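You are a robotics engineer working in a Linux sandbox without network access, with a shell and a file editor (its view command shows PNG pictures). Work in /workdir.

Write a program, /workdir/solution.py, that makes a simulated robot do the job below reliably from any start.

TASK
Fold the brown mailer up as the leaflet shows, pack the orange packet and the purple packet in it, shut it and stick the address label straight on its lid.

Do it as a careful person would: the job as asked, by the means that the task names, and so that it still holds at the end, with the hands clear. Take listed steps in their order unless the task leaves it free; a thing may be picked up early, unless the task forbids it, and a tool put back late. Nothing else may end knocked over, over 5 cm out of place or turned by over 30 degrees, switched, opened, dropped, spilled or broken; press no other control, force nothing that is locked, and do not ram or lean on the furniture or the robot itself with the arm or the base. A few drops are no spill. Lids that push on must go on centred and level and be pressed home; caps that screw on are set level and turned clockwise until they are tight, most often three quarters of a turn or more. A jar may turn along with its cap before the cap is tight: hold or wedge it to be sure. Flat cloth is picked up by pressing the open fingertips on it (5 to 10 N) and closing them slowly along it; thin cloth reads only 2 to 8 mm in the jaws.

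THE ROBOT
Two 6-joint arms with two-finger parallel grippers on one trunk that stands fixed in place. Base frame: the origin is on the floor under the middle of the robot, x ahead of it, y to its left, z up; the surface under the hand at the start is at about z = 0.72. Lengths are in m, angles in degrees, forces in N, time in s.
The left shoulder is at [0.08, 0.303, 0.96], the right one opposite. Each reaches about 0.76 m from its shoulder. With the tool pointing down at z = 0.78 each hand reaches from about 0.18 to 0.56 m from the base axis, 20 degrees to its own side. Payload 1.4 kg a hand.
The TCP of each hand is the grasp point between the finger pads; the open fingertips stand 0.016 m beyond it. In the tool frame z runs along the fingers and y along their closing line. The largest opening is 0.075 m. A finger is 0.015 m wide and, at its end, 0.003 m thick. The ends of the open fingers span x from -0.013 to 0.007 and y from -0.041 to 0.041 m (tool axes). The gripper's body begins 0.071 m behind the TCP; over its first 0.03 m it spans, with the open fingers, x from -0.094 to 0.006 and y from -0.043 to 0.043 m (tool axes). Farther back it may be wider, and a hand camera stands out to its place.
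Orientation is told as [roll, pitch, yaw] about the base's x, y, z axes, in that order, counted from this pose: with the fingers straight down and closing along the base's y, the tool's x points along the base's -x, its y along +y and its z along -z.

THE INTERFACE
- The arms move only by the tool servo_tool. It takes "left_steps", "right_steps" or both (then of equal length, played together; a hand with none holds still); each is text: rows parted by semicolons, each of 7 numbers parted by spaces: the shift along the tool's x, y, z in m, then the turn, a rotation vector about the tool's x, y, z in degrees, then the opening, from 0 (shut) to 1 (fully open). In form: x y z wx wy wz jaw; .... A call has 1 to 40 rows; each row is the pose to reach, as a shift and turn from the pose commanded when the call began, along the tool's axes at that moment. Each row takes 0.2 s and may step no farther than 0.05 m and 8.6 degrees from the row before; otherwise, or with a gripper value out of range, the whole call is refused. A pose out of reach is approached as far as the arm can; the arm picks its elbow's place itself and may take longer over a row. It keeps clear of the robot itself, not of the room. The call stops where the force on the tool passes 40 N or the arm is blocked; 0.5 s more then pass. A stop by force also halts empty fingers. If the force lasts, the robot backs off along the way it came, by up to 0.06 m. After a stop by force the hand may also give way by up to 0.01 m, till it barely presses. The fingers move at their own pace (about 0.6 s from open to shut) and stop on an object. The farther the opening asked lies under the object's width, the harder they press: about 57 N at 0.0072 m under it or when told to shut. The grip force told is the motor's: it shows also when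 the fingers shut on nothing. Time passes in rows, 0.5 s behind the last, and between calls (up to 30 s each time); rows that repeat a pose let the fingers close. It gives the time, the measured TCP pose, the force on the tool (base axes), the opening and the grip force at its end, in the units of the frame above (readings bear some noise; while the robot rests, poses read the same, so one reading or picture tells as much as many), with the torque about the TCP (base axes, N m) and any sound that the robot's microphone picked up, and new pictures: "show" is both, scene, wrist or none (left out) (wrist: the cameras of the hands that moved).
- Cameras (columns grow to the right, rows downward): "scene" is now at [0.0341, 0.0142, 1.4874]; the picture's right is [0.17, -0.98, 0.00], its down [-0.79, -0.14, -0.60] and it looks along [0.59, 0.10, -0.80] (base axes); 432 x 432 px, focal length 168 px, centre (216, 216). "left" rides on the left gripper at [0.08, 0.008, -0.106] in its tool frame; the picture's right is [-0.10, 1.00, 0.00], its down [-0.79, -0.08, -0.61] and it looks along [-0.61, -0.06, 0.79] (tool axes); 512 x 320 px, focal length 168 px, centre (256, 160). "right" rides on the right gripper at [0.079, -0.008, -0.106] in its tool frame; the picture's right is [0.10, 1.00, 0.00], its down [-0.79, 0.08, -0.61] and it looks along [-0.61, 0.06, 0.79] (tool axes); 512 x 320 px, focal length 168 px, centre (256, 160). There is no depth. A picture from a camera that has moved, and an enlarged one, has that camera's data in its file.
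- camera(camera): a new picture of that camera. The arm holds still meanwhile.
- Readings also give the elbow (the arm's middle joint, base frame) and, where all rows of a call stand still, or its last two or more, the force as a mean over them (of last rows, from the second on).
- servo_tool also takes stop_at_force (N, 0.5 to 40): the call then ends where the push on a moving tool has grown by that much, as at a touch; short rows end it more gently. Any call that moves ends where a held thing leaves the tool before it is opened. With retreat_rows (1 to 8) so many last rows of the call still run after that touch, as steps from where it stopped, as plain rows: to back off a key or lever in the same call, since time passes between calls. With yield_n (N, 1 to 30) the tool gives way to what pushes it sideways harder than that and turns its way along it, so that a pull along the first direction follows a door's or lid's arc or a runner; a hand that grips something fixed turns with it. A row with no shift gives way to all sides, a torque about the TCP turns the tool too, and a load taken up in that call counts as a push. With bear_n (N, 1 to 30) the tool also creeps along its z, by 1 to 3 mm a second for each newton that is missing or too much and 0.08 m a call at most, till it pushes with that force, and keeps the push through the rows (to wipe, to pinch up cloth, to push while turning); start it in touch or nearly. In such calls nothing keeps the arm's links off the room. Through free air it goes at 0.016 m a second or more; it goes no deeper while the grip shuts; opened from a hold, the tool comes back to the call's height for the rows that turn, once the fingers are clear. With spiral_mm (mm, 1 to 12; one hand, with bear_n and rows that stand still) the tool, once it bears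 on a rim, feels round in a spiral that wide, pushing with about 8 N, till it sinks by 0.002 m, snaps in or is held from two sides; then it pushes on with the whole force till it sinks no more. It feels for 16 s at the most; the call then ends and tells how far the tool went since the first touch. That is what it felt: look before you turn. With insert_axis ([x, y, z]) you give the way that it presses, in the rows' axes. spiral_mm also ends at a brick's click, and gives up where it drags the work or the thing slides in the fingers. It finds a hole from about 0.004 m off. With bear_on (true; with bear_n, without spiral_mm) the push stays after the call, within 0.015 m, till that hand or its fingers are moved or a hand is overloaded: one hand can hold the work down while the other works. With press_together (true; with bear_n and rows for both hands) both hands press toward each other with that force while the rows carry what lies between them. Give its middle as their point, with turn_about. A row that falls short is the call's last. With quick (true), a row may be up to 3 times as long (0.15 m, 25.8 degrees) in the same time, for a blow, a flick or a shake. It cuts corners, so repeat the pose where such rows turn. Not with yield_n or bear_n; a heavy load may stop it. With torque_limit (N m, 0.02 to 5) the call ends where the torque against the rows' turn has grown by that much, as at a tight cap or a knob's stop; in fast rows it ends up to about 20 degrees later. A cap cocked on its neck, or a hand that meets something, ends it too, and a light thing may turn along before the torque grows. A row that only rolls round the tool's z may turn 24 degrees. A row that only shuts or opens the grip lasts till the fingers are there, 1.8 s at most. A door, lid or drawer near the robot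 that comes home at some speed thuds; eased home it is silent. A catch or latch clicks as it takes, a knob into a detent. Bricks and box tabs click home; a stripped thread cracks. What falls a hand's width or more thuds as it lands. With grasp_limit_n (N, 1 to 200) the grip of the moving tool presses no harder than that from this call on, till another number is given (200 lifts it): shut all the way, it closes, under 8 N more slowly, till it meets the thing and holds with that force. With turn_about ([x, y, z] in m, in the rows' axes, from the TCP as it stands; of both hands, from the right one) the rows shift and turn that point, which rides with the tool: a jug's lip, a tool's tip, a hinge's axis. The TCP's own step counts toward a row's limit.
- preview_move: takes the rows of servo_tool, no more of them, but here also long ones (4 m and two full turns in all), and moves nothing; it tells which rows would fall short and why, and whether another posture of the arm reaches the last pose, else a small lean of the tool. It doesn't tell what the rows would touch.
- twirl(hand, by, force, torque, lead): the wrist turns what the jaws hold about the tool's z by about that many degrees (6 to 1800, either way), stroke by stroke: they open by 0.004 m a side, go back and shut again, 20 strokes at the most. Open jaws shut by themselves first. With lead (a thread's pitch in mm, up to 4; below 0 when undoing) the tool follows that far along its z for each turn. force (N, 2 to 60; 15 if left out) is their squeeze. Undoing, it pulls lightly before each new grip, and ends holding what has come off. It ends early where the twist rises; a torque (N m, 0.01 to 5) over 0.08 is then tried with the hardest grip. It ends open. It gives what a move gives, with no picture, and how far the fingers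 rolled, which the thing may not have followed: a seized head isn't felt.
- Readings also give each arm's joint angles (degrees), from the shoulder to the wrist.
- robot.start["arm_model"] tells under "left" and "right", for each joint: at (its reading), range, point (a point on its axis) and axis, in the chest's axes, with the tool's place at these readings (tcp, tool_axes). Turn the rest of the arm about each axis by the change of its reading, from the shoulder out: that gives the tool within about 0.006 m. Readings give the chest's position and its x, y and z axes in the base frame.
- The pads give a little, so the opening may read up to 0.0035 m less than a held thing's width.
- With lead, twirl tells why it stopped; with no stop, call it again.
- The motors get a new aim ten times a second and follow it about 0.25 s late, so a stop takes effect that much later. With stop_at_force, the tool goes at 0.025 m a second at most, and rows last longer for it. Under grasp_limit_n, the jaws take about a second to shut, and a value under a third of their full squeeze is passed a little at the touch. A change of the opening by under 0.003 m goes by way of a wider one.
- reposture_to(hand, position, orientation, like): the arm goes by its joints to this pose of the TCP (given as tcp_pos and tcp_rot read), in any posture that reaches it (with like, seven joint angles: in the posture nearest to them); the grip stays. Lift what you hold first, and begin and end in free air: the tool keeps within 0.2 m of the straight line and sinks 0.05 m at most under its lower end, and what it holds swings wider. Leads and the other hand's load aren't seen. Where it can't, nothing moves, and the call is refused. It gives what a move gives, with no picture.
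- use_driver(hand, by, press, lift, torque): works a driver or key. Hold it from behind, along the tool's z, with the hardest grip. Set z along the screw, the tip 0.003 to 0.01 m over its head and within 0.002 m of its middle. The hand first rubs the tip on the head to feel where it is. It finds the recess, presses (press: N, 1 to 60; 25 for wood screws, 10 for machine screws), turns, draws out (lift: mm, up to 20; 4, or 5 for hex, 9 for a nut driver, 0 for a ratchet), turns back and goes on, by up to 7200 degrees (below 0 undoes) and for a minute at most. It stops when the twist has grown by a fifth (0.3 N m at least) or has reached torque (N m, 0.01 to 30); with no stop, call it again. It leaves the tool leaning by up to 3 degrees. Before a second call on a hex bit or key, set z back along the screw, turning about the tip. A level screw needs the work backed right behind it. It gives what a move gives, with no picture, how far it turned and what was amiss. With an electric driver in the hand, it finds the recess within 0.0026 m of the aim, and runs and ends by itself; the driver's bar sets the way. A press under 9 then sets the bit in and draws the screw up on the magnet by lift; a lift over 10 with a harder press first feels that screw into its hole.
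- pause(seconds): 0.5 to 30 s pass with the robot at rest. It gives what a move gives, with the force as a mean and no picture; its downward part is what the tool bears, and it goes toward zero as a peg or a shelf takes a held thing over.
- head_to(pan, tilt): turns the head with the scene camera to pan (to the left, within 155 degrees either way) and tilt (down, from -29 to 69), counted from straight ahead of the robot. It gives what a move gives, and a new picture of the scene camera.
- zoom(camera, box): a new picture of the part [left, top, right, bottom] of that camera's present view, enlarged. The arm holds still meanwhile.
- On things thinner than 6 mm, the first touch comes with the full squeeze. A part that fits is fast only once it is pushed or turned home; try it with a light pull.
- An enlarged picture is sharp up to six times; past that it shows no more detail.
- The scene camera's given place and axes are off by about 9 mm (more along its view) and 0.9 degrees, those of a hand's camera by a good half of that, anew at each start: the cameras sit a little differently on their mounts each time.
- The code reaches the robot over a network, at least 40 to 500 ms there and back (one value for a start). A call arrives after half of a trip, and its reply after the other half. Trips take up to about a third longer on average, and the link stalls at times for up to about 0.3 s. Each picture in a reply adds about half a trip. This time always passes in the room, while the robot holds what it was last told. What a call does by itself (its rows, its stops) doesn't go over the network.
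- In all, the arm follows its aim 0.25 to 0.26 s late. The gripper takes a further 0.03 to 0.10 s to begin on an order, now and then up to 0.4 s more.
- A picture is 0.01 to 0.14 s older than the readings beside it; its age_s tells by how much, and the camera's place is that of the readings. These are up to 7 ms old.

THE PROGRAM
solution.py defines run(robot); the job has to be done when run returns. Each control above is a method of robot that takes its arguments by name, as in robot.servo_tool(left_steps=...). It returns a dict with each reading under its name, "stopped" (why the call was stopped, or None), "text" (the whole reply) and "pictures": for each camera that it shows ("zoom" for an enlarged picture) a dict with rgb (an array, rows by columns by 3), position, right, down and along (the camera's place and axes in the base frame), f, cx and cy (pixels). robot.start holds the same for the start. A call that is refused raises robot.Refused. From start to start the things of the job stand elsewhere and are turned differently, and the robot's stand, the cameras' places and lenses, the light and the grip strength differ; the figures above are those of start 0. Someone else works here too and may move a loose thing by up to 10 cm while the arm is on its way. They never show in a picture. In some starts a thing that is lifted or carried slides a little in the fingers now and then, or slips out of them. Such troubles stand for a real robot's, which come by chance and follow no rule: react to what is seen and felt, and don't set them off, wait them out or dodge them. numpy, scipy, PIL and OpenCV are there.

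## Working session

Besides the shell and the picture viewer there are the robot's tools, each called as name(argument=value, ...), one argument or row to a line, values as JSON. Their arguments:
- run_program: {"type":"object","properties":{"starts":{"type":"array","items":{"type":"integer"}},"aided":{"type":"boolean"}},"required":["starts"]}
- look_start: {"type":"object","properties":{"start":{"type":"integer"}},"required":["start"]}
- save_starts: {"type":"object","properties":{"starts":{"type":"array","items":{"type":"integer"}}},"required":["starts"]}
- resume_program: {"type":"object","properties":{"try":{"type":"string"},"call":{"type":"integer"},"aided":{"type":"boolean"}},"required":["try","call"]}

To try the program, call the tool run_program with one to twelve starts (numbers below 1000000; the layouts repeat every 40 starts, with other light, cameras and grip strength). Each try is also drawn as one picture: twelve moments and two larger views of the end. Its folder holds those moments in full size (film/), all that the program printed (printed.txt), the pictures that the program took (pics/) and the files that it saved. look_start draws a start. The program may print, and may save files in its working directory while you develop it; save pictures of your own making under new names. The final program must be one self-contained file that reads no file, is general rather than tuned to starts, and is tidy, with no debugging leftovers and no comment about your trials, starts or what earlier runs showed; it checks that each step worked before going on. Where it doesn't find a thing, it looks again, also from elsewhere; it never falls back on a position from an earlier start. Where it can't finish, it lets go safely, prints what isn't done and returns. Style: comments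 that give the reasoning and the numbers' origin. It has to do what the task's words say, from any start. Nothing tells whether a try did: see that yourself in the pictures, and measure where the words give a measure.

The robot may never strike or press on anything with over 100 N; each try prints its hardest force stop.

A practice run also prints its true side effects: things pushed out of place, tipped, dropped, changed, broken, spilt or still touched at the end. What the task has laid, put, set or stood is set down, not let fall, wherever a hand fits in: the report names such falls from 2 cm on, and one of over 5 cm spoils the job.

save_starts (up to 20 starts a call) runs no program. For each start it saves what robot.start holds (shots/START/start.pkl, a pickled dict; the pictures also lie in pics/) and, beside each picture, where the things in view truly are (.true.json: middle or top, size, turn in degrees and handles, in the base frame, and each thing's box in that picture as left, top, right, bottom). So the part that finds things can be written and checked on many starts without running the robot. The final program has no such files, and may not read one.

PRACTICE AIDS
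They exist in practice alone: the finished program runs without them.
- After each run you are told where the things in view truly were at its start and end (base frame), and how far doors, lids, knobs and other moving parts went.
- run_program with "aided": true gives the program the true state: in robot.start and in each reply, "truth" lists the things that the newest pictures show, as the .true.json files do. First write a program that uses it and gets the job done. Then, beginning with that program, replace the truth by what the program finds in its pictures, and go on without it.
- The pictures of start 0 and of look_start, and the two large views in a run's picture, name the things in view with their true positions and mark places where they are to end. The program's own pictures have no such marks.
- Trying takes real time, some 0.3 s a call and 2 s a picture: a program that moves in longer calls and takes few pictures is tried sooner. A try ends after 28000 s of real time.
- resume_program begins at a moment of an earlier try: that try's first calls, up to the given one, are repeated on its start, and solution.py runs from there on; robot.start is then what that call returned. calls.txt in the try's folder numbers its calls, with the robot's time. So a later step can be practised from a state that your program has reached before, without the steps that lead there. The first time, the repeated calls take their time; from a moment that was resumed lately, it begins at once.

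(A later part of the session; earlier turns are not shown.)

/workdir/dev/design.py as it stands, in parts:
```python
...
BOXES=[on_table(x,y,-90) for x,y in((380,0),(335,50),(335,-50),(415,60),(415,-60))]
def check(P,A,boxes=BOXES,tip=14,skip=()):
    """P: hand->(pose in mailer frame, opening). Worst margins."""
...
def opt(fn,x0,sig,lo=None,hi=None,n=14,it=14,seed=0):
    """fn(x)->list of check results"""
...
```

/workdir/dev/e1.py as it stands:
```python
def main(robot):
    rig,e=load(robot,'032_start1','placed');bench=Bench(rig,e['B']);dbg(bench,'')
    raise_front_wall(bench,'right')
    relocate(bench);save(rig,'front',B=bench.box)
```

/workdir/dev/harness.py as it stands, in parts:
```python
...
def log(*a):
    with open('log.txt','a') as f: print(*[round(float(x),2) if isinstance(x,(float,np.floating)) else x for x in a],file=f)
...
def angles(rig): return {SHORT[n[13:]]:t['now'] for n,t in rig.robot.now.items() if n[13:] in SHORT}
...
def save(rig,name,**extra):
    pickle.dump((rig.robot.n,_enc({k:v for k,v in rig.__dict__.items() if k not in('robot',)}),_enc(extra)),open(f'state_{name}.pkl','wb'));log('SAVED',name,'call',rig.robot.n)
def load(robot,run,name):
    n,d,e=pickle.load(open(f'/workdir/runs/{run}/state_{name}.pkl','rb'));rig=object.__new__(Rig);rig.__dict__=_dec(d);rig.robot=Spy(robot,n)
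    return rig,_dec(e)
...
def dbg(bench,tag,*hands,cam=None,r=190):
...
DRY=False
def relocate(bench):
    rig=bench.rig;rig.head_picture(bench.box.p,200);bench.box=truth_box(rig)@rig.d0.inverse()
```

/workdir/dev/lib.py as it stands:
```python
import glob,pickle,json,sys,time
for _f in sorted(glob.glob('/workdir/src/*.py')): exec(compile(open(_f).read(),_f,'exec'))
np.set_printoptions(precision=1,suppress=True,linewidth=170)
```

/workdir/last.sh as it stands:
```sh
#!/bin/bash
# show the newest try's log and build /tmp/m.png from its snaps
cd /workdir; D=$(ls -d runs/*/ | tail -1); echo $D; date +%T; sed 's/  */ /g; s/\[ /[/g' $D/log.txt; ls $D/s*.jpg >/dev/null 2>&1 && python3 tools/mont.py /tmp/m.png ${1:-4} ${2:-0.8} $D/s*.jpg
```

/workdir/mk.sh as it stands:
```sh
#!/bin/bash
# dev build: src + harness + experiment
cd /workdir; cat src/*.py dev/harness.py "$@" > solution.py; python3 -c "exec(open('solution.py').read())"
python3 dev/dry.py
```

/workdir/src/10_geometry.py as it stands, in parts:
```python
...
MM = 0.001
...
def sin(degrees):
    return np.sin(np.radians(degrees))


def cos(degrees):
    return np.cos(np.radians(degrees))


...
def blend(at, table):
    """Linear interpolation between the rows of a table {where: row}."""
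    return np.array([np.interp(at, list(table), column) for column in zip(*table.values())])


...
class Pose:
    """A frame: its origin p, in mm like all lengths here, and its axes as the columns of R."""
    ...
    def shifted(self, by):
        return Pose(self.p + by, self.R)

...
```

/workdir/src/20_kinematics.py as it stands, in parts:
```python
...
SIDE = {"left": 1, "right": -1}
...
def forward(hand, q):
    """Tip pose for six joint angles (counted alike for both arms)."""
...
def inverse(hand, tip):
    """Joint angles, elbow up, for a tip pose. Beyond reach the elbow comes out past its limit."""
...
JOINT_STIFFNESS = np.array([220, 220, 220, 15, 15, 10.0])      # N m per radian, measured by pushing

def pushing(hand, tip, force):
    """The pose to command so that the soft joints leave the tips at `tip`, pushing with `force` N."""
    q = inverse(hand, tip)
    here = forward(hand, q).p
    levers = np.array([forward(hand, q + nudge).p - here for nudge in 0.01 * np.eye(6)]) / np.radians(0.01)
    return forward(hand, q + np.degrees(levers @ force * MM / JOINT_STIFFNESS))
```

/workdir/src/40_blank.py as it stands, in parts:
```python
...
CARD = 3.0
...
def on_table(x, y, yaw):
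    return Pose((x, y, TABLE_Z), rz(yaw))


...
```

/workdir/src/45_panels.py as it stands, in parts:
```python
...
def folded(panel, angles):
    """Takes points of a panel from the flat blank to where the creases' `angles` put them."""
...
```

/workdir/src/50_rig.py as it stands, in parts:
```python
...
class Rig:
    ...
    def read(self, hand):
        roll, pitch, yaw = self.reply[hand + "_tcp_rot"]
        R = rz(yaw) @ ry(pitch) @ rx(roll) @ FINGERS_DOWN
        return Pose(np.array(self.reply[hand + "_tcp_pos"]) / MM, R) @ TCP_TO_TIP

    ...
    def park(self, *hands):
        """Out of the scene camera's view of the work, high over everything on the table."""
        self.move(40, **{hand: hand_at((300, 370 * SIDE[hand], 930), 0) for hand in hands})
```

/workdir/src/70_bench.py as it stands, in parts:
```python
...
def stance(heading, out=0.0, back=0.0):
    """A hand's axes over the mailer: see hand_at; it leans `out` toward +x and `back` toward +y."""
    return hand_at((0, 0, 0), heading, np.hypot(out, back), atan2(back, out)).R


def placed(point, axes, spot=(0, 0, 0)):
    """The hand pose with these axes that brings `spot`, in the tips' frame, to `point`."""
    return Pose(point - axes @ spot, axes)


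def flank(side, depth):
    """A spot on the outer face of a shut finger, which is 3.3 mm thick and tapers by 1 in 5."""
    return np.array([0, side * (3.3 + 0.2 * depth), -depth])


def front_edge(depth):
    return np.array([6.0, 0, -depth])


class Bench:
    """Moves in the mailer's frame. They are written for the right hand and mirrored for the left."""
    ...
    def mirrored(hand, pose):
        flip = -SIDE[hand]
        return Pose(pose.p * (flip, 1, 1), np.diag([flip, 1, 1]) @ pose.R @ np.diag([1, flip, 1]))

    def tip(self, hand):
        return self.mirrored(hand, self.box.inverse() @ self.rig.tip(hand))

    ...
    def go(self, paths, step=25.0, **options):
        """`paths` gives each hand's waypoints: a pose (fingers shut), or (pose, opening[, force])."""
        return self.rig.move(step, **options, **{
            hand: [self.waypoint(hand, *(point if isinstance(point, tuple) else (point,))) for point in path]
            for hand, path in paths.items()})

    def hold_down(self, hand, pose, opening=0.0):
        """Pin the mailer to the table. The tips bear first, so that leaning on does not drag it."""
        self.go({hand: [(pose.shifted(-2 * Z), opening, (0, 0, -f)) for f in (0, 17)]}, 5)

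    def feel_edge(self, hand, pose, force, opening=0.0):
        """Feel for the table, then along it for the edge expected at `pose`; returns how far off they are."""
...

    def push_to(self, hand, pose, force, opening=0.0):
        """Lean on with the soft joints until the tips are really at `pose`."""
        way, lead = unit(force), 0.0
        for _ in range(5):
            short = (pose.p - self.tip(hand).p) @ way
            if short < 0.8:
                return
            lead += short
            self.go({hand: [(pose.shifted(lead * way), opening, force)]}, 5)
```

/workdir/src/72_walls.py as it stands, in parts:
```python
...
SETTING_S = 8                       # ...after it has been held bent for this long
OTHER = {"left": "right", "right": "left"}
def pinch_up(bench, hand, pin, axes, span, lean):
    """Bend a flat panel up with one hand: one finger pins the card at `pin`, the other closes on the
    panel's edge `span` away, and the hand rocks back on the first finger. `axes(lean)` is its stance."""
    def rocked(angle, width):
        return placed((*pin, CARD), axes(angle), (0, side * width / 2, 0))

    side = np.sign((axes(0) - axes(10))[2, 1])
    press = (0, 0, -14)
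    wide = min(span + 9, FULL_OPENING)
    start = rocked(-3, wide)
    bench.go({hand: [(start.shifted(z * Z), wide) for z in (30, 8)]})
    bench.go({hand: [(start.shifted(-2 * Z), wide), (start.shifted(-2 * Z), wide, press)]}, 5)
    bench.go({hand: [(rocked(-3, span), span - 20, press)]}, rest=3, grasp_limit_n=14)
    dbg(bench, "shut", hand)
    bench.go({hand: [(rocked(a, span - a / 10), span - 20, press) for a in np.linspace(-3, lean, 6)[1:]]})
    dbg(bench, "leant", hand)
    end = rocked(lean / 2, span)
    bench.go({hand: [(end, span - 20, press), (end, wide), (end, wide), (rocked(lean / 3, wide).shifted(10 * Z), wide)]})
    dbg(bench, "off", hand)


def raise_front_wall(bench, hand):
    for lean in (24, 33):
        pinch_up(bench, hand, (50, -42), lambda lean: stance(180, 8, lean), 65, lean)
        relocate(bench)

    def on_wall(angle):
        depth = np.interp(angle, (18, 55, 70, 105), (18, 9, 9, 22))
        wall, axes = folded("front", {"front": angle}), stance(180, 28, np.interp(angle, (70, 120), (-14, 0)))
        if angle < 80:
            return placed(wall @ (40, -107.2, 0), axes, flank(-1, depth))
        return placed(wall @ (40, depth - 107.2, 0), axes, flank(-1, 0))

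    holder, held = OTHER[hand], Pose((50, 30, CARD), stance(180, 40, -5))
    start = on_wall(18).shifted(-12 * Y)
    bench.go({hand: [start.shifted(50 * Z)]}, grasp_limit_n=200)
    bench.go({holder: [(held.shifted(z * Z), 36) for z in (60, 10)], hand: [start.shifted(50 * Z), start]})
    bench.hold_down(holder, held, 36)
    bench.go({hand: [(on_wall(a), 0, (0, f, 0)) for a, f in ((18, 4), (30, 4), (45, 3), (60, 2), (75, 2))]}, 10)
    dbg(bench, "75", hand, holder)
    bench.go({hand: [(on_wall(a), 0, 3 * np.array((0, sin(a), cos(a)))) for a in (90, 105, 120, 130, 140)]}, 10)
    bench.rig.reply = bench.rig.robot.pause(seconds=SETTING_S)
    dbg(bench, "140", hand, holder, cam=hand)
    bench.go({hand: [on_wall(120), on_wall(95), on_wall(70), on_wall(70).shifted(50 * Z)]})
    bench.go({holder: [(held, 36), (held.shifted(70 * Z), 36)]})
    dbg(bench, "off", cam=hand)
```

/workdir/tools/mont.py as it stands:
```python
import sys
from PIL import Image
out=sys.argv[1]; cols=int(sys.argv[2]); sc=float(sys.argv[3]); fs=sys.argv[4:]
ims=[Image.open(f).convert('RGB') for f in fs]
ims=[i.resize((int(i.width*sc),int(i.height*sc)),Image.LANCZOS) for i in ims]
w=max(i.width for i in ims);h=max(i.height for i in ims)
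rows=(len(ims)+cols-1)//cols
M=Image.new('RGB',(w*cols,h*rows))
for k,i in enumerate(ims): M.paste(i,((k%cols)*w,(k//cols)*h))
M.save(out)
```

```bash
cd /workdir && python3 - <<'E'
s=open('src/20_kinematics.py').read()
i=s.index('def pushing')
s=s[:i]+'''def levers(hand, q):
    """How far the tips move for each joint's turn, in mm per radian."""
    here = forward(hand, q).p
    return np.array([forward(hand, q + nudge).p - here for nudge in 0.01 * np.eye(6)]) / np.radians(0.01)


def give(hand, tip):
    """The matrix that takes a force on the tips to the way they yield, in mm per N."""
    arms = levers(hand, inverse(hand, tip))
    return arms.T / JOINT_STIFFNESS @ arms * MM


def pushing(hand, tip, force):
    """The pose to command so that the soft joints leave the tips at `tip`, pushing with `force` N."""
    q = inverse(hand, tip)
    return forward(hand, q + np.degrees(levers(hand, q) @ force * MM / JOINT_STIFFNESS))


'''
open('src/20_kinematics.py','w').write(s)
s=open('src/70_bench.py').read()
i=s.index('    def push_to')
s=s[:i]+'''    def follow(self, hand, path, most=5.0):
        """Go through (pose, opening, force) waypoints one by one. Where the tips lag, because the
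        card resists more than `force`, lean on harder, by up to `most` N."""
        axes, extra = self.box.R * (-SIDE[hand], 1, 1), np.zeros(3)
        for pose, opening, force in path:
            for _ in range(3):
                self.go({hand: [(pose, opening, force + extra)]}, 10)
                lag = pose.p - self.tip(hand).p
                # The added 1 mm per N keeps the stiff direction, along the hand, from taking all the force.
                extra += np.linalg.solve(axes.T @ give(hand, self.rig.tip(hand)) @ axes + np.eye(3), lag)
                extra *= min(1, most / (np.linalg.norm(extra) + 1e-9))
                if VERB: log("    lag", lag.round(), "F", (force + extra).round(1))
                if np.linalg.norm(lag) < 4:
                    break


'''
open('src/70_bench.py','w').write(s)
s=open('src/72_walls.py').read()
a=s.index("    bench.go({hand: [(on_wall(a), 0, (0, f, 0))");b=s.index("    bench.rig.reply = bench")
s=s[:a]+'''    bench.follow(hand, [(on_wall(a), 0, f * np.array((0, sin(max(a, 70)), cos(max(a, 70)))))
                        for a, f in ((18, 4), (32, 5), (46, 5), (60, 5), (75, 5), (90, 5), (105, 5), (120, 5), (130, 5), (138, 5))])
'''+s[b:]
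open('src/72_walls.py','w').write(s)
E
echo "VERB=True" >> dev/harness.py
./mk.sh dev/e1.py
```

```text
dry done
```

resume_program(
  try="032_start1",
  call=51,
  aided=true,
)

```text
start 1: the program ran to its end; ended at 164 s after 45 calls; force stops 0; side effects: none; picture: runs/035_start1/film.png
truly, at the start (base frame, m): brown mailer middle [0.414, -0.024, 0.721], turned -91.0 degrees; orange packet middle [0.505, 0.259, 0.728], turned 54.0 degrees; brown mailer inside top [0.418, -0.024, 0.723], turned -91.0 degrees; purple packet middle [0.601, 0.2, 0.728], turned 85.0 degrees; address label middle [0.459, -0.368, 0.795], turned -84.0 degrees; brown mailer right front ear middle [0.333, -0.125, 0.721], turned to -0.0 degrees (shut 90.0, open 0.0); pin cap middle [0.38, 0.535, 0.738], turned -47.0 degrees; brown mailer right wall top middle [0.412, -0.166, 0.721], turned to 0.0 degrees (shut 90.0, open 0.0); brown mailer right outer wall middle [0.412, -0.135, 0.721], turned to -0.0 degrees (shut 90.0, open 0.0); brown mailer right inner wall middle [0.411, -0.196, 0.721], turned to 0.0 degrees (shut 90.0, open 0.0); brown mailer front wall middle [0.334, -0.023, 0.721], turned to 0.0 degrees (shut 90.0, open 0.0); wooden hub middle [0.39, 0.615, 0.746], turned -118.0 degrees; axle cap middle [0.445, 0.534, 0.742], turned 81.0 degrees; brown mailer right back ear middle [0.491, -0.128, 0.721], turned to 0.0 degrees (shut 90.0, open 0.0); bobbin cradle middle [0.465, 0.58, 0.73], turned -90.0 degrees; brown mailer back wall middle [0.494, -0.025, 0.721], turned to -0.0 degrees (shut 90.0, open 0.0)
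truly, at the end (base frame, m): brown mailer middle [0.379, -0.003, 0.722], turned -85.0 degrees; orange packet middle [0.505, 0.259, 0.728], turned 54.0 degrees; brown mailer inside top [0.383, -0.002, 0.723], turned -85.0 degrees; purple packet middle [0.601, 0.2, 0.728], turned 85.0 degrees; address label middle [0.459, -0.368, 0.795], turned -84.0 degrees; brown mailer front wall middle [0.318, -0.008, 0.747], turned to 72.0 degrees (shut 90.0, open 0.0); brown mailer left outer wall middle [0.369, 0.108, 0.722], turned to 0.1 degrees (shut 90.0, open 0.0); brown mailer left back ear middle [0.448, 0.107, 0.722], turned to 0.0 degrees (shut 90.0, open 0.0); brown mailer right front ear middle [0.328, -0.11, 0.746], turned to 0.0 degrees (shut 90.0, open 0.0); brown mailer left front ear middle [0.31, 0.094, 0.746], turned to 0.1 degrees (shut 90.0, open 0.0); brown mailer left wall top middle [0.367, 0.139, 0.722], turned to -0.2 degrees (shut 90.0, open 0.0); brown mailer back wall middle [0.459, 0.004, 0.722], turned to 0.0 degrees (shut 90.0, open 0.0); brown mailer left inner wall middle [0.364, 0.169, 0.722], turned to 0.2 degrees (shut 90.0, open 0.0); brown mailer right outer wall middle [0.389, -0.113, 0.722], turned to 0.1 degrees (shut 90.0, open 0.0); brown mailer left lid wing middle [0.53, 0.103, 0.722], turned to 0.0 degrees (shut 90.0, open 0.0); brown mailer lid middle [0.537, 0.011, 0.722], turned to -0.0 degrees (shut 90.0, open 0.0)
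truly, parts that move: brown mailer right front ear turns from 90 (shut) to 0 (open) degrees: -0 at the start, -0 to -0 on the way, 0 at the end; brown mailer right wall top turns from 90 (shut) to 0 (open) degrees: 0 at the start, -0.2 to 0 on the way, -0.1 at the end; brown mailer right outer wall turns from 90 (shut) to 0 (open) degrees: -0 at the start, -0 to 0.4 on the way, 0.1 at the end; brown mailer right inner wall turns from 90 (shut) to 0 (open) degrees: 0 at the start, 0 to 0.2 on the way, 0.1 at the end; brown mailer front wall turns from 90 (shut) to 0 (open) degrees: 0 at the start, 0 to 122.4 on the way, 72 at the end; brown mailer right back ear turns from 90 (shut) to 0 (open) degrees: 0 at the start, 0 to 0.2 on the way, 0.2 at the end; brown mailer back wall turns from 90 (shut) to 0 (open) degrees: -0 at the start, -0 to 0.1 on the way, 0 at the end; brown mailer left inner wall turns from 90 (shut) to 0 (open) degrees: 0.2 at the start, 0.2 to 0.2 on the way, 0.2 at the end
```

```bash
cd /workdir && ./last.sh 3 .8
```

```text
runs/035_start1/
17:20:41
#51 t92 d[-0 0 0] 
#54 t100 shut d[-0 -1 0] |r [51.2 -75.9 -0.9] e[-4 8 6] F[-4 -3 16] w67.0
#55 t102 leant d[0 2 0] F=11 |r [52. -71.9 12.3] e[5 -15 12] F[0 -4 13] w52.3
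#56 t104 off d[1 2 1] |r [51.2 -79.5 17.3] e[1 -1 -1] F[-2 4 -2] w73.7
#60 t110 shut d[0 0 0] |r [51.2 -76.3 -1. ] e[-4 8 6] F[-4 -2 19] w64.2
#61 t112 leant d[-1 5 0] F=47 |r [51.8 -69. 16.3] e[6 -22 19] F[0 -2 15] w53.4
#62 t114 off d[-1 7 0] F=20 |r [50.7 -79.5 19.2] e[0 -1 -1] F[-3 4 -3] w73.8
 lag [2. -4. -4.] F [-0.2 3.4 -0.1]
 lag [2. -3. -3.] F [-0.1 3.1 -0.9]
 lag [2. -3. -2.] F [0.1 2.6 -1.2]
 lag [3. -5. -2.] F [0.6 2.6 -0.8]
 lag [1. -3. -2.] F [0.7 2.1 -1.1]
 lag [-1. 1. 2.] F [0.8 2.1 -0.3]
 lag [-3. 3. 3.] F [0.5 2.4 0.7]
 lag [-3. 2. 2.] F [0.1 2.7 1. ]
 lag [-3. 2. 2.] F [-0.4 2.9 1.2]
 lag [-4. 9. 3.] F [-1. 4.8 0.2]
 lag [-4. 9. 2.] F [-1.7 6.5 -0.4]
 lag [-4. 7. 1.] F [-2.5 8. -1.4]
 lag [6. -18. -6.] F [-1.8 4.7 -2.4]
 lag [7. -14. -5.] F [-0.7 2.3 -2. ]
 lag [5. -5. -2.] F [0.3 1.5 -1.4]
 lag [0. 2. 1.] F [0.5 1.6 -2.4]
 lag [-2. 4. 1.] F [0.4 1.8 -3.5]
 lag [-2. 3. 1.] F [0.2 2.2 -3. ]
 lag [-2. 3. 2.] F [0.1 2.7 -2.5]
 lag [-2. 7. 1.] F [-0.1 3.4 -3.4]
 lag [-2. 6. 1.] F [-0.3 4.4 -3.5]
 lag [-2. 6. 1.] F [-0.5 5.3 -3.6]
 lag [-2. 4. -0.] F [-1. 5.5 -4.9]
 lag [-2. 2. 0.] F [-1.4 5.9 -5.3]
#92 t159 140 d[3 5 3] F=122 |r [42.2 -33.3 24.3] e[5 -24 -3] F[2 -8 3] |l [52.7 23.3 -2.4] e[-26 21 23] F[5 0 26] w36.4
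#95 t163 off d[4 5 3] F=72
SAVED front call 96
```

```bash
cd /workdir
python3 - <<'E'
s=open('src/72_walls.py').read()
a=s.index("    def on_wall(angle):");b=s.index("    holder, held =")
s=s[:a]+'''    def on_wall(angle):
        depth = np.interp(angle, (18, 55, 105), (18, 14, 13))
        wall, axes = folded("front", {"front": angle}), stance(180, 28, np.interp(angle, (60, 105), (-14, 0)))
        if angle < 102:
            return placed(wall @ (40, -107.2, 0), axes, flank(-1, depth))
        return placed(wall @ (40, depth - 107.2, 0), axes, flank(-1, 0))

'''+s[b:]
a=s.index("    bench.follow(hand");b=s.index("    bench.rig.reply = bench")
s=s[:a]+'''    path = [(on_wall(a), 0, 3 * np.array((0, sin(max(a, 80)), cos(max(a, 80))))) for a in range(18, 145, 14)]
    bench.go({hand: path[:-2]}, 8)
    dbg(bench, "116", hand)
    bench.follow(hand, path[-2:])
'''+s[b:]
s+='''def raise_back_wall(bench, hand):
    """Lift the lid by its far edge, and swing it on until the back wall's crease has set upright."""
    holder, held = OTHER[hand], Pose((33, -15, CARD), stance(190, 23, -15))

    def on_edge(angle, depth, clear=0.0, sag=0.0):
        wing = folded("wing", {"back": angle, "lid": sag})
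        axes = stance(*blend(angle, {0: (70, -5, -30), 25: (70, -5, -30), 50: (75, 5, -28), 100: (85, 12, -8)}))
        if angle > 90:
            return placed(wing @ (86, 198 - depth, -clear), axes, front_edge(0))
        return placed(wing @ (86, 198 + clear, 0), axes, front_edge(depth))

    start = on_edge(0, 0, 8)
    bench.go({holder: [held.shifted(70 * Z), held.shifted(12 * Z)], hand: [start.shifted(70 * Z), start.shifted(12 * Z)]})
    bench.hold_down(holder, held)
    level = bench.feel_edge(hand, on_edge(0, 0), (-1.5, -4.2, 0))
    dbg(bench, "felt", hand, holder)
    # The lid's own crease bears 0.7 of the back wall's bend, which does not set it.
    bench.go({hand: [(on_edge(a, 0, sag=min(0.7 * a, 10)).shifted(level), 0, (-0.34 * f, -0.94 * f, 0))
                     for a, f in ((0, 4.5), (4, 4.5), (12, 4), (23, 4), (36, 3), (50, 2))]}, 10, rest=12)
    dbg(bench, "50", hand, cam="scene")
    aside = Pose((165, 15, CARD), stance(150, 20, 0))
    bench.go({hand: [on_edge(50, 0, 20), on_edge(30, 25, 20)]}, 15)
    bench.go({holder: [held, held.shifted(70 * Z), aside.shifted(70 * Z), aside.shifted(10 * Z)]})
    bench.hold_down(holder, aside)
    dbg(bench, "seat", hand, cam="scene")
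    relocate(bench)
    rest = 27 if DRY else angles(bench.rig)["B"]
    bench.go({hand: [on_edge(rest, 30, 12), on_edge(rest, 30)]}, 15)
    bench.go({hand: [(on_edge(a, np.interp(a, (rest, 90), (30, 22)), sag=7), 0, (0, -1.5, 0))
                     for a in np.linspace(rest, 138, 10)]}, 15)
    bench.rig.reply = bench.rig.robot.pause(seconds=SETTING_S)
    dbg(bench, "138", hand, holder, cam="scene")
    bench.go({hand: [on_edge(a, 22) for a in (125, 110, 95, 80, 70)] + [on_edge(70, 0).shifted(60 * X)]})
    bench.go({holder: [aside, aside.shifted(70 * Z)]})
    dbg(bench, "off", hand, cam="scene")


'''
open('src/72_walls.py','w').write(s)
E
cat > dev/e1.py <<'E'
def main(robot):
    rig,e=load(robot,'032_start1','placed');bench=Bench(rig,e['B']);dbg(bench,'')
    raise_front_wall(bench,'right')
    relocate(bench);save(rig,'front',B=bench.box)
    raise_back_wall(bench,'right')
    relocate(bench);save(rig,'back',B=bench.box)
E
./mk.sh dev/e1.py
```

```text
{'hands': (6, 'body', 'body', 4)} raise_back_wall:bench.go({holder: [held.shifted(70 * Z), held.shifted(12 * Z)], hand: 
dry done
```

resume_program(
  try="032_start1",
  call=51,
  aided=true,
)

```text
start 1: the program ran to its end; ended at 200 s after 45 calls; force stops 0; side effects: none; picture: runs/036_start1/film.png
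truly, at the start (base frame, m): brown mailer middle [0.414, -0.024, 0.721], turned -91.0 degrees; orange packet middle [0.505, 0.259, 0.728], turned 54.0 degrees; brown mailer inside top [0.418, -0.024, 0.723], turned -91.0 degrees; purple packet middle [0.601, 0.2, 0.728], turned 85.0 degrees; address label middle [0.459, -0.368, 0.795], turned -84.0 degrees; brown mailer right front ear middle [0.333, -0.125, 0.721], turned to -0.0 degrees (shut 90.0, open 0.0); pin cap middle [0.38, 0.535, 0.738], turned -47.0 degrees; brown mailer right wall top middle [0.412, -0.166, 0.721], turned to 0.0 degrees (shut 90.0, open 0.0); brown mailer right outer wall middle [0.412, -0.135, 0.721], turned to -0.0 degrees (shut 90.0, open 0.0); brown mailer right inner wall middle [0.411, -0.196, 0.721], turned to 0.0 degrees (shut 90.0, open 0.0); brown mailer front wall middle [0.334, -0.023, 0.721], turned to 0.0 degrees (shut 90.0, open 0.0); wooden hub middle [0.39, 0.615, 0.746], turned -118.0 degrees; axle cap middle [0.445, 0.534, 0.742], turned 81.0 degrees; brown mailer right back ear middle [0.491, -0.128, 0.721], turned to 0.0 degrees (shut 90.0, open 0.0); bobbin cradle middle [0.465, 0.58, 0.73], turned -90.0 degrees; brown mailer back wall middle [0.494, -0.025, 0.721], turned to -0.0 degrees (shut 90.0, open 0.0)
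truly, at the end (base frame, m): brown mailer middle [0.381, -0.003, 0.724], turned -85.0 degrees; orange packet middle [0.505, 0.259, 0.728], turned 54.0 degrees; brown mailer inside top [0.385, -0.002, 0.725], turned -85.0 degrees; purple packet middle [0.601, 0.2, 0.728], turned 85.0 degrees; address label middle [0.459, -0.368, 0.795], turned -84.0 degrees; brown mailer left inner wall middle [0.365, 0.169, 0.724], turned to 0.3 degrees (shut 90.0, open 0.0); brown mailer left wall top middle [0.368, 0.139, 0.724], turned to -0.3 degrees (shut 90.0, open 0.0); brown mailer left outer wall middle [0.371, 0.108, 0.724], turned to -0.0 degrees (shut 90.0, open 0.0); brown mailer left front ear middle [0.316, 0.095, 0.753], turned to -1.2 degrees (shut 90.0, open 0.0); brown mailer left back ear middle [0.45, 0.107, 0.722], turned to 0.0 degrees (shut 90.0, open 0.0); brown mailer right back ear middle [0.468, -0.098, 0.722], turned to 0.0 degrees (shut 90.0, open 0.0); brown mailer right lid wing middle [0.547, -0.08, 0.722], turned to 0.4 degrees (shut 90.0, open 0.0); brown mailer right wall top middle [0.393, -0.144, 0.724], turned to -0.2 degrees (shut 90.0, open 0.0); brown mailer right inner wall middle [0.396, -0.174, 0.724], turned to 0.1 degrees (shut 90.0, open 0.0); brown mailer left lid wing middle [0.531, 0.103, 0.722], turned to -0.0 degrees (shut 90.0, open 0.0); brown mailer right outer wall middle [0.39, -0.113, 0.724], turned to 0.0 degrees (shut 90.0, open 0.0)
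truly, parts that move: brown mailer right front ear turns from 90 (shut) to 0 (open) degrees: -0 at the start, -2.4 to -0 on the way, -1.2 at the end; brown mailer right wall top turns from 90 (shut) to 0 (open) degrees: 0 at the start, -0.2 to 0 on the way, -0.2 at the end; brown mailer right outer wall turns from 90 (shut) to 0 (open) degrees: -0 at the start, -0 to 0.7 on the way, 0 at the end; brown mailer right inner wall turns from 90 (shut) to 0 (open) degrees: 0 at the start, 0 to 0.2 on the way, 0.1 at the end; brown mailer front wall turns from 90 (shut) to 0 (open) degrees: 0 at the start, 0 to 135.6 on the way, 80 at the end; brown mailer right back ear turns from 90 (shut) to 0 (open) degrees: 0 at the start, 0 to 0 on the way, 0 at the end; brown mailer back wall turns from 90 (shut) to 0 (open) degrees: -0 at the start, -0.1 to 3.3 on the way, 3.3 at the end; brown mailer left inner wall turns from 90 (shut) to 0 (open) degrees: 0.2 at the start, 0.2 to 0.4 on the way, 0.3 at the end
```

```bash
cd /workdir && ./last.sh 3 .8
```

```text
runs/036_start1/
17:23:16
#51 t92 d[-0 0 0] 
#54 t100 shut d[-0 -1 0] |r [51.2 -76. -0.9] e[-4 8 6] F[-4 -3 16] w66.9
#55 t102 leant d[0 3 1] F=15 |r [51.9 -73.4 12.8] e[5 -17 13] F[-3 -1 13] w53.5
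#56 t104 off d[0 4 1] F=12 |r [51.5 -80. 16.8] e[1 -1 -1] F[-2 4 -2] w73.8
#60 t110 shut d[0 0 0] |r [51.1 -75.8 -0.9] e[-4 8 6] F[-4 -2 18] w63.4
#61 t112 leant d[0 5 1] F=45 |r [51.5 -68.8 16.1] e[6 -22 19] F[0 -2 13] w52.7
#62 t114 off d[0 7 1] F=19 |r [50.6 -79.3 19.4] e[0 -1 -1] F[-3 4 -2] w73.4
#67 t128 116 d[2 3 2] F=102 |r [36.8 -41.4 41.1] e[-2 -14 0] F[2 -8 4]
 lag [2. 6. -1.] F [0.6 3.5 -2.6]
 lag [2. 4. -1.] F [1.2 4.4 -3. ]
 lag [1. 2. -1.] F [1.3 4.8 -3.4]
 lag [-0. 0. -1.] F [1.1 4.4 -4.5]
#73 t141 140 d[3 4 2] F=136 Lfe=-2 Rfe=-2 |r [40.4 -22.8 28.1] e[-4 -16 2] F[0 -6 6] |l [53.2 22.9 -2.5] e[-26 21 23] F[5 0 27] w36.4
#76 t145 off d[4 4 2] F=80 Lfe=-1 Rfe=-1
SAVED front call 77
#81 t159 felt d[-0 -0 0] |r [85.6 200.9 -2.8] e[-3 37 21] F[3 -1 10] |l [37.2 -20.4 -3. ] e[-25 26 19] F[2 -4 27]
#83 t166 50 d[-0 -0 0] B=3 |r [84.6 128.8 114.7] e[0 0 -2] F[-2 5 -1]
#87 t175 seat d[0 1 0] |r [88.1 214.6 66.2] e[-1 1 2] F[2 -5 0]
#92 t193 138 d[-0 -0 0] |r [87.2 -45.7 79.3] e[-1 -1 1] F[-1 1 0] |l [167.1 12.1 -1.3] e[-9 6 9] F[0 1 22]
#95 t199 off d[-0 -0 0] tilt3 |r [148.5 111. 139.1] e[1 2 0] F[0 5 -1]
SAVED back call 96
```

View /tmp/m.png

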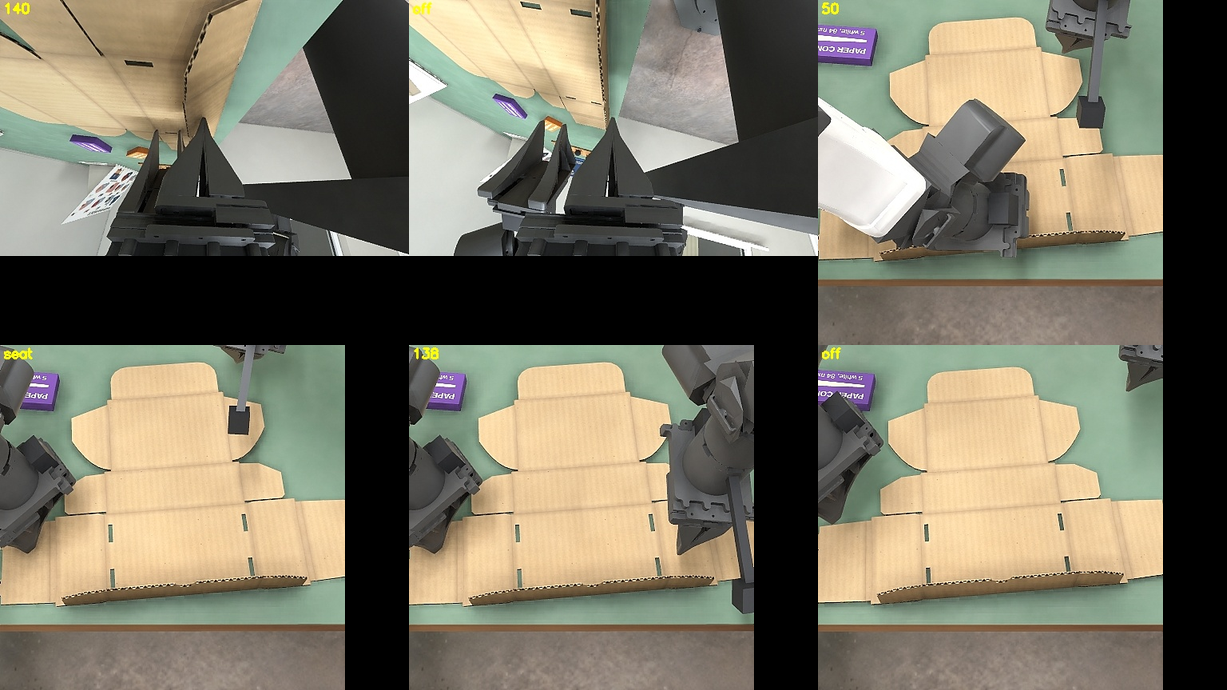

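```bash
cd /workdir
cat > dev/e1.py <<'E'
def main(robot):
    rig,e=load(robot,'036_start1','front');bench=Bench(rig,e['B']);dbg(bench,'')
    rig.park('left')
    bench.go({'right':[(Pose((87,60,90),stance(180,8,0)),74)]})
    pinch_up(bench,'right',(88,39),lambda lean:stance(180,8,-lean),66,24)
    dbg(bench,'',cam='right scene')
E
sed -i 's/dbg(bench, "shut", hand)/dbg(bench, "shut", hand, cam=hand)/; s/dbg(bench, "leant", hand)/dbg(bench, "leant", hand, cam=hand)/' src/72_walls.py
./mk.sh dev/e1.py
```

```text
dry done
```

resume_program(
  try="036_start1",
  call=77,
  aided=true,
)

```text
start 1: the program ran to its end; ended at 164 s after 11 calls; force stops 0; side effects: none; picture: runs/037_start1/film.png
truly, at the start (base frame, m): brown mailer middle [0.414, -0.024, 0.721], turned -91.0 degrees; orange packet middle [0.505, 0.259, 0.728], turned 54.0 degrees; brown mailer inside top [0.418, -0.024, 0.723], turned -91.0 degrees; purple packet middle [0.601, 0.2, 0.728], turned 85.0 degrees; address label middle [0.459, -0.368, 0.795], turned -84.0 degrees; brown mailer right front ear middle [0.333, -0.125, 0.721], turned to -0.0 degrees (shut 90.0, open 0.0); pin cap middle [0.38, 0.535, 0.738], turned -47.0 degrees; brown mailer right wall top middle [0.412, -0.166, 0.721], turned to 0.0 degrees (shut 90.0, open 0.0); brown mailer right outer wall middle [0.412, -0.135, 0.721], turned to -0.0 degrees (shut 90.0, open 0.0); brown mailer right inner wall middle [0.411, -0.196, 0.721], turned to 0.0 degrees (shut 90.0, open 0.0); brown mailer front wall middle [0.334, -0.023, 0.721], turned to 0.0 degrees (shut 90.0, open 0.0); wooden hub middle [0.39, 0.615, 0.746], turned -118.0 degrees; axle cap middle [0.445, 0.534, 0.742], turned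 81.0 degrees; brown mailer right back ear middle [0.491, -0.128, 0.721], turned to 0.0 degrees (shut 90.0, open 0.0); bobbin cradle middle [0.465, 0.58, 0.73], turned -90.0 degrees; brown mailer back wall middle [0.494, -0.025, 0.721], turned to -0.0 degrees (shut 90.0, open 0.0)
truly, at the end (base frame, m): brown mailer middle [0.372, -0.006, 0.722], turned -83.0 degrees; orange packet middle [0.505, 0.259, 0.728], turned 54.0 degrees; brown mailer inside top [0.376, -0.005, 0.723], turned -83.0 degrees; purple packet middle [0.601, 0.2, 0.728], turned 85.0 degrees; brown mailer right back ear middle [0.462, -0.098, 0.722], turned to 0.8 degrees (shut 90.0, open 0.0); brown mailer right lid wing middle [0.541, -0.078, 0.722], turned to -0.1 degrees (shut 90.0, open 0.0); brown mailer right outer wall middle [0.385, -0.116, 0.722], turned to -0.0 degrees (shut 90.0, open 0.0); brown mailer back wall middle [0.452, 0.004, 0.722], turned to 0.3 degrees (shut 90.0, open 0.0); brown mailer right wall top middle [0.389, -0.146, 0.722], turned to 0.2 degrees (shut 90.0, open 0.0); brown mailer right inner wall middle [0.393, -0.177, 0.722], turned to 0.3 degrees (shut 90.0, open 0.0); brown mailer lid middle [0.529, 0.014, 0.722], turned to -0.4 degrees (shut 90.0, open 0.0); brown mailer right front ear middle [0.327, -0.115, 0.747], turned to -1.2 degrees (shut 90.0, open 0.0); brown mailer front wall middle [0.315, -0.013, 0.748], turned to 79.9 degrees (shut 90.0, open 0.0); brown mailer tuck flap middle [0.603, 0.023, 0.722], turned to 0.0 degrees (shut 90.0, open 0.0); brown mailer left back ear middle [0.437, 0.106, 0.722], turned to 0.0 degrees (shut 90.0, open 0.0); brown mailer left lid wing middle [0.519, 0.105, 0.722], turned to 0.0 degrees (shut 90.0, open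 0.0)
truly, parts that move: brown mailer right front ear turns from 90 (shut) to 0 (open) degrees: -0 at the start, -2.4 to -0 on the way, -1.2 at the end; brown mailer right wall top turns from 90 (shut) to 0 (open) degrees: 0 at the start, -0.2 to 0.2 on the way, 0.2 at the end; brown mailer right outer wall turns from 90 (shut) to 0 (open) degrees: -0 at the start, -0 to 0.7 on the way, -0 at the end; brown mailer right inner wall turns from 90 (shut) to 0 (open) degrees: 0 at the start, 0 to 0.3 on the way, 0.3 at the end; brown mailer front wall turns from 90 (shut) to 0 (open) degrees: 0 at the start, 0 to 135.6 on the way, 79.9 at the end; brown mailer right back ear turns from 90 (shut) to 0 (open) degrees: 0 at the start, 0 to 0.8 on the way, 0.8 at the end; brown mailer back wall turns from 90 (shut) to 0 (open) degrees: -0 at the start, -0.1 to 0.5 on the way, 0.3 at the end; brown mailer left inner wall turns from 90 (shut) to 0 (open) degrees: 0.2 at the start, 0.2 to 0.2 on the way, 0.2 at the end
```

```bash
cd /workdir && ./last.sh 2 1
```

```text
runs/037_start1/
17:26:30
#77 t145 d[-0 -0 0] F=80 Lfe=-1 Rfe=-1
#83 t157 shut d[3 -4 3] |r [87.5 75.1 -2.5] e[-2 11 11] F[0 -2 17] w51.4
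#85 t160 leant d[3 -4 3] |r [88.2 67.6 9.3] e[-10 33 17] F[-2 3 10] w45.3
#86 t163 off d[2 -8 2] |r [88.2 77.5 18.3] e[0 1 0] F[2 -7 2] w74.3
#88 t163 d[2 -8 2] 
```

View /tmp/m.png

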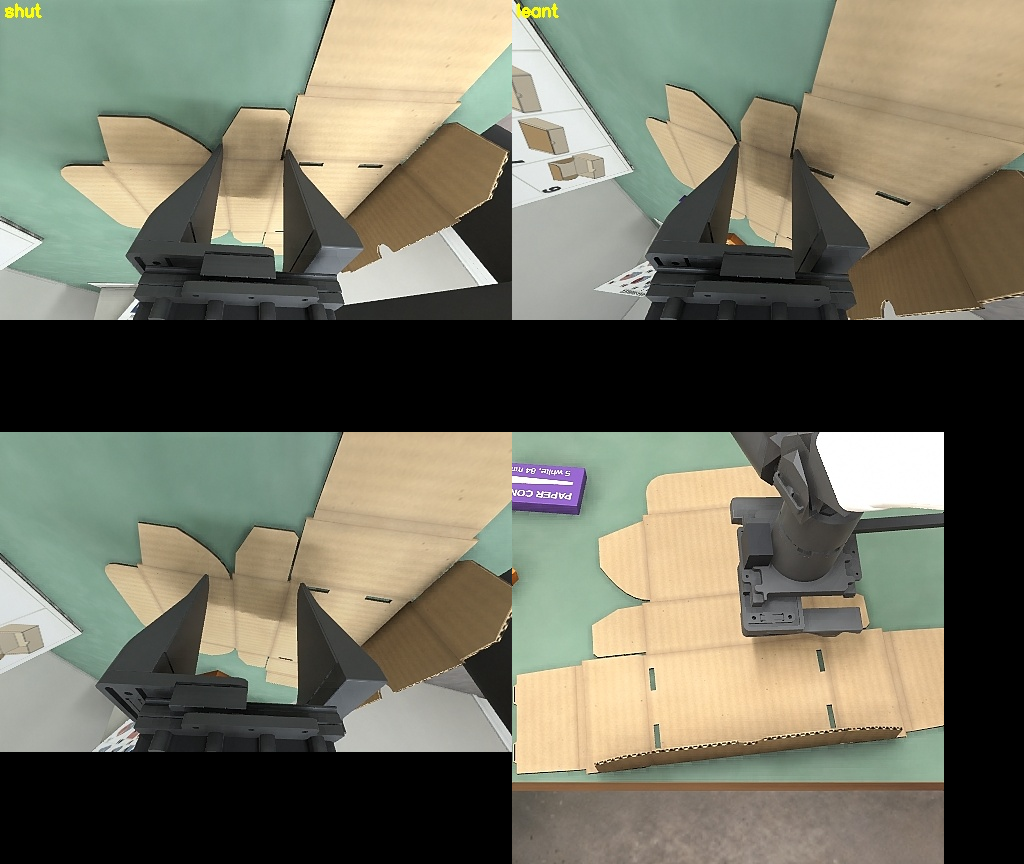

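```bash
cd /workdir && cat > dev/e1.py <<'E'
def main(robot):
    rig,e=load(robot,'036_start1','front');bench=Bench(rig,e['B']);dbg(bench,'')
    hand,holder='right','left';held=Pose((33, -22, CARD), stance(190, 25, -17))
    bench.go({holder:[held.shifted(70*Z)],hand:[Pose((120,100,120),stance(100,10,-10))]})
    bench.go({holder:[held.shifted(12*Z)]});bench.hold_down(holder,held)
    for f,st,x in ((8,(70,-5,-30),86),(8,(70,-5,-30),86),(6,(70,-5,-30),86),(10,(70,-5,-30),86),(8,(70,0,-24),86),(8,(70,-8,-36),86),(8,(80,0,-30),86),(8,(60,-10,-30),86)):
        relocate(bench)
        E=lambda a,c=0:placed(folded('wing',{'back':a,'lid':.7*a})@(x,198+c,0),stance(*st),front_edge(0))
        F=f*np.array((-.34,-.94,0))
        bench.go({hand:[E(0,8).shifted(25*Z)]})
        level=bench.feel_edge(hand,E(0),F)
        bench.go({hand:[(E(a).shifted(level),0,F) for a in (0,3,7)]},10)
        dbg(bench,f'{f} {st} {level}',hand,cam='scene');log('    B',angles(rig).get('B'))
        top=E(0,-25).shifted(-25*X)
        bench.go({hand:[E(3,12),E(3,12).shifted(30*Z),top.shifted(30*Z),top.shifted(-4*Z),top.shifted(20*Z)]},15)
E
sed -i 's/dbg(bench, "shut", hand, cam=hand)/dbg(bench, "shut", hand)/; s/dbg(bench, "leant", hand, cam=hand)/dbg(bench, "leant", hand)/' src/72_walls.py
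./mk.sh dev/e1.py
```

```text
dry done
```

resume_program(
  try="036_start1",
  call=77,
  aided=true,
)

```text
start 1: the program ran to its end; ended at 267 s after 59 calls; force stops 0; side effects: ord mailer is still touched; picture: runs/038_start1/film.png
truly, at the start (base frame, m): brown mailer middle [0.414, -0.024, 0.721], turned -91.0 degrees; orange packet middle [0.505, 0.259, 0.728], turned 54.0 degrees; brown mailer inside top [0.418, -0.024, 0.723], turned -91.0 degrees; purple packet middle [0.601, 0.2, 0.728], turned 85.0 degrees; address label middle [0.459, -0.368, 0.795], turned -84.0 degrees; brown mailer right front ear middle [0.333, -0.125, 0.721], turned to -0.0 degrees (shut 90.0, open 0.0); pin cap middle [0.38, 0.535, 0.738], turned -47.0 degrees; brown mailer right wall top middle [0.412, -0.166, 0.721], turned to 0.0 degrees (shut 90.0, open 0.0); brown mailer right outer wall middle [0.412, -0.135, 0.721], turned to -0.0 degrees (shut 90.0, open 0.0); brown mailer right inner wall middle [0.411, -0.196, 0.721], turned to 0.0 degrees (shut 90.0, open 0.0); brown mailer front wall middle [0.334, -0.023, 0.721], turned to 0.0 degrees (shut 90.0, open 0.0); wooden hub middle [0.39, 0.615, 0.746], turned -118.0 degrees; axle cap middle [0.445, 0.534, 0.742], turned 81.0 degrees; brown mailer right back ear middle [0.491, -0.128, 0.721], turned to 0.0 degrees (shut 90.0, open 0.0); bobbin cradle middle [0.465, 0.58, 0.73], turned -90.0 degrees; brown mailer back wall middle [0.494, -0.025, 0.721], turned to -0.0 degrees (shut 90.0, open 0.0)
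truly, at the end (base frame, m): brown mailer middle [0.382, -0.004, 0.721], turned -85.0 degrees; brown mailer inside top [0.386, -0.004, 0.723], turned -85.0 degrees; purple packet middle [0.601, 0.2, 0.728], turned 85.0 degrees; brown mailer right lid wing middle [0.548, -0.083, 0.722], turned to 1.2 degrees (shut 90.0, open 0.0); brown mailer front wall middle [0.323, -0.009, 0.748], turned to 74.7 degrees (shut 90.0, open 0.0); brown mailer left front ear middle [0.314, 0.094, 0.747], turned to -1.1 degrees (shut 90.0, open 0.0); brown mailer lid middle [0.54, 0.009, 0.722], turned to -0.1 degrees (shut 90.0, open 0.0); brown mailer left outer wall middle [0.373, 0.107, 0.722], turned to 0.1 degrees (shut 90.0, open 0.0); brown mailer tuck flap middle [0.614, 0.015, 0.722], turned to 0.2 degrees (shut 90.0, open 0.0); brown mailer right back ear middle [0.469, -0.1, 0.722], turned to 0.0 degrees (shut 90.0, open 0.0); brown mailer left wall top middle [0.371, 0.137, 0.722], turned to -0.2 degrees (shut 90.0, open 0.0); brown mailer back wall middle [0.462, 0.002, 0.722], turned to 0.1 degrees (shut 90.0, open 0.0); brown mailer left back ear middle [0.452, 0.105, 0.722], turned to 0.0 degrees (shut 90.0, open 0.0); brown mailer left inner wall middle [0.368, 0.168, 0.722], turned to 0.2 degrees (shut 90.0, open 0.0); brown mailer right front ear middle [0.331, -0.111, 0.747], turned to -1.1 degrees (shut 90.0, open 0.0); brown mailer left lid wing middle [0.533, 0.1, 0.722], turned to 0.2 degrees (shut 90.0, open 0.0)
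truly, parts that move: brown mailer right front ear turns from 90 (shut) to 0 (open) degrees: -0 at the start, -1.2 to -0 on the way, -1.1 at the end; brown mailer right wall top turns from 90 (shut) to 0 (open) degrees: 0 at the start, -0.2 to 0 on the way, -0.2 at the end; brown mailer right outer wall turns from 90 (shut) to 0 (open) degrees: -0 at the start, -0 to -0 on the way, 0 at the end; brown mailer right inner wall turns from 90 (shut) to 0 (open) degrees: 0 at the start, 0 to 0 on the way, 0 at the end; brown mailer front wall turns from 90 (shut) to 0 (open) degrees: 0 at the start, 0 to 80.1 on the way, 74.7 at the end; brown mailer right back ear turns from 90 (shut) to 0 (open) degrees: 0 at the start, 0 to 0 on the way, 0 at the end; brown mailer back wall turns from 90 (shut) to 0 (open) degrees: -0 at the start, -0 to 5.3 on the way, 0.1 at the end; brown mailer left outer wall turns from 90 (shut) to 0 (open) degrees: 0.1 at the start, 0.1 to 0.1 on the way, 0.1 at the end
```

```bash
cd /workdir && ./last.sh 2 1
```

```text
runs/038_start1/
17:30:35
#77 t145 d[-0 -0 0] F=80 Lfe=-1 Rfe=-1
#86 t165 8 (70, -5, -30) [-1.5 -4.3 -3.8] d[-0 -0 0] B=5 F=75 Lid=6 Rw=4 |r [85. 198.7 22.2] e[5 36 12] F[2 13 -1]
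 B 4.9
#93 t179 8 (70, -5, -30) [-1.4 -3.8 -3.2] d[-0 -0 0] |r [85. 198.9 22.4] e[5 35 11] F[2 14 -2]
 B 5.0
#100 t192 6 (70, -5, -30) [-1.1 -3. -3.5] d[-0 -0 0] |r [84.6 200.2 22.1] e[3 27 8] F[0 12 -1]
 B 5.2
#107 t207 10 (70, -5, -30) [-1.8 -5.1 -3.3] d[-0 -1 0] |r [83.9 197.5 23.4] e[6 44 15] F[1 14 -1]
 B 5.0
#114 t221 8 (70, 0, -24) [-1.9 -5.3 -3.7] d[-0 0 0] |r [84.5 198.6 19.4] e[6 39 7] F[1 15 -3]
 B 4.5
#121 t235 8 (70, -8, -36) [-1.4 -3.7 -3.2] d[-0 0 0] |r [83.6 198.6 24.1] e[3 32 15] F[-1 13 -2]
 B 5.3
#128 t249 8 (80, 0, -30) [-1.6 -4.5 -3.8] d[-0 0 0] |r [83.4 198.9 22.3] e[5 36 12] F[0 13 -2]
 B 5.2
#135 t263 8 (60, -10, -30) [-1.4 -3.9 -3.4] d[-0 0 0] |r [84.4 199.1 22.4] e[3 36 12] F[0 13 -2]
 B 5.2
```

```bash
cd /workdir
cat > /tmp/d.py <<'E'
exec(open('/workdir/dev/design.py').read())
BOXES[:]=[on_table(x,y,-90) for x,y in((370,0),(340,50),(340,-50),(395,50),(395,-50))]
A={'front':80}
def E(a,d=0): return placed(folded('wing',{'back':a,'lid':min(.7*a,12)})@(86,198,0),stance(*blend(a,{0:(70,-5,-30),25:(70,0,-25),50:(75,10,-20)})),front_edge(d))
def fn(x):
    h=Bench.mirrored('left',Pose((x[0],x[1],3),stance(*x[2:])))
    out=[]
    for a in (0,50):
        r=check({'left':(h,0),'right':(E(a),0)},{**A,'back':a,'lid':a/5},boxes=BOXES[:3]);r.pop('cardr');r.pop('qr');out.append(r)
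    return out
opt(fn,(35,-5,190,28,-10),(5,8,20,5,5),(20,-30,90,0,-30),(45,10,250,45,10))
E
python3 /tmp/d.py
```

```text
best 12.2 [ 44. -10. 197.  11.   3.]
   ql=50/5,1 bar=101 cardl=14/floor table=13 hands=40/body,cam
   ql=50/5,1 bar=101 cardl=14/floor table=17 hands=31/w5,cam
```

```bash
cd /workdir && python3 - <<'E'
s=open('src/72_walls.py').read()
s=s.replace("Pose((33, -15, CARD), stance(190, 23, -15))","Pose((40, -12, CARD), stance(195, 16, -2))")
s=s.replace("{0: (70, -5, -30), 25: (70, -5, -30), 50: (75, 5, -28), 100: (85, 12, -8)}","{0: (70, -5, -30), 25: (70, 0, -25), 50: (75, 10, -20), 100: (85, 12, -5)}")
s=s.replace("(-1.5, -4.2, 0))","(-2.7, -7.5, 0))").replace("((0, 4.5), (4, 4.5), (12, 4), (23, 4), (36, 3), (50, 2))]}, 10, rest=12)","((0, 8), (4, 8), (12, 6), (23, 4), (36, 2.5), (50, 1.5))]}, 10, rest=12)")
s=s.replace("min(0.7 * a, 10)","min(a, 13)")
open('src/72_walls.py','w').write(s)
E
cat > dev/e1.py <<'E'
def main(robot):
    rig,e=load(robot,'036_start1','front');bench=Bench(rig,e['B']);dbg(bench,'')
    bench.go({'right':[Pose((120,40,110),stance(140,15,-5))]})
    raise_back_wall(bench,'right')
    relocate(bench);save(rig,'back',B=bench.box)
E
./mk.sh dev/e1.py
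```

```text
dry done
```

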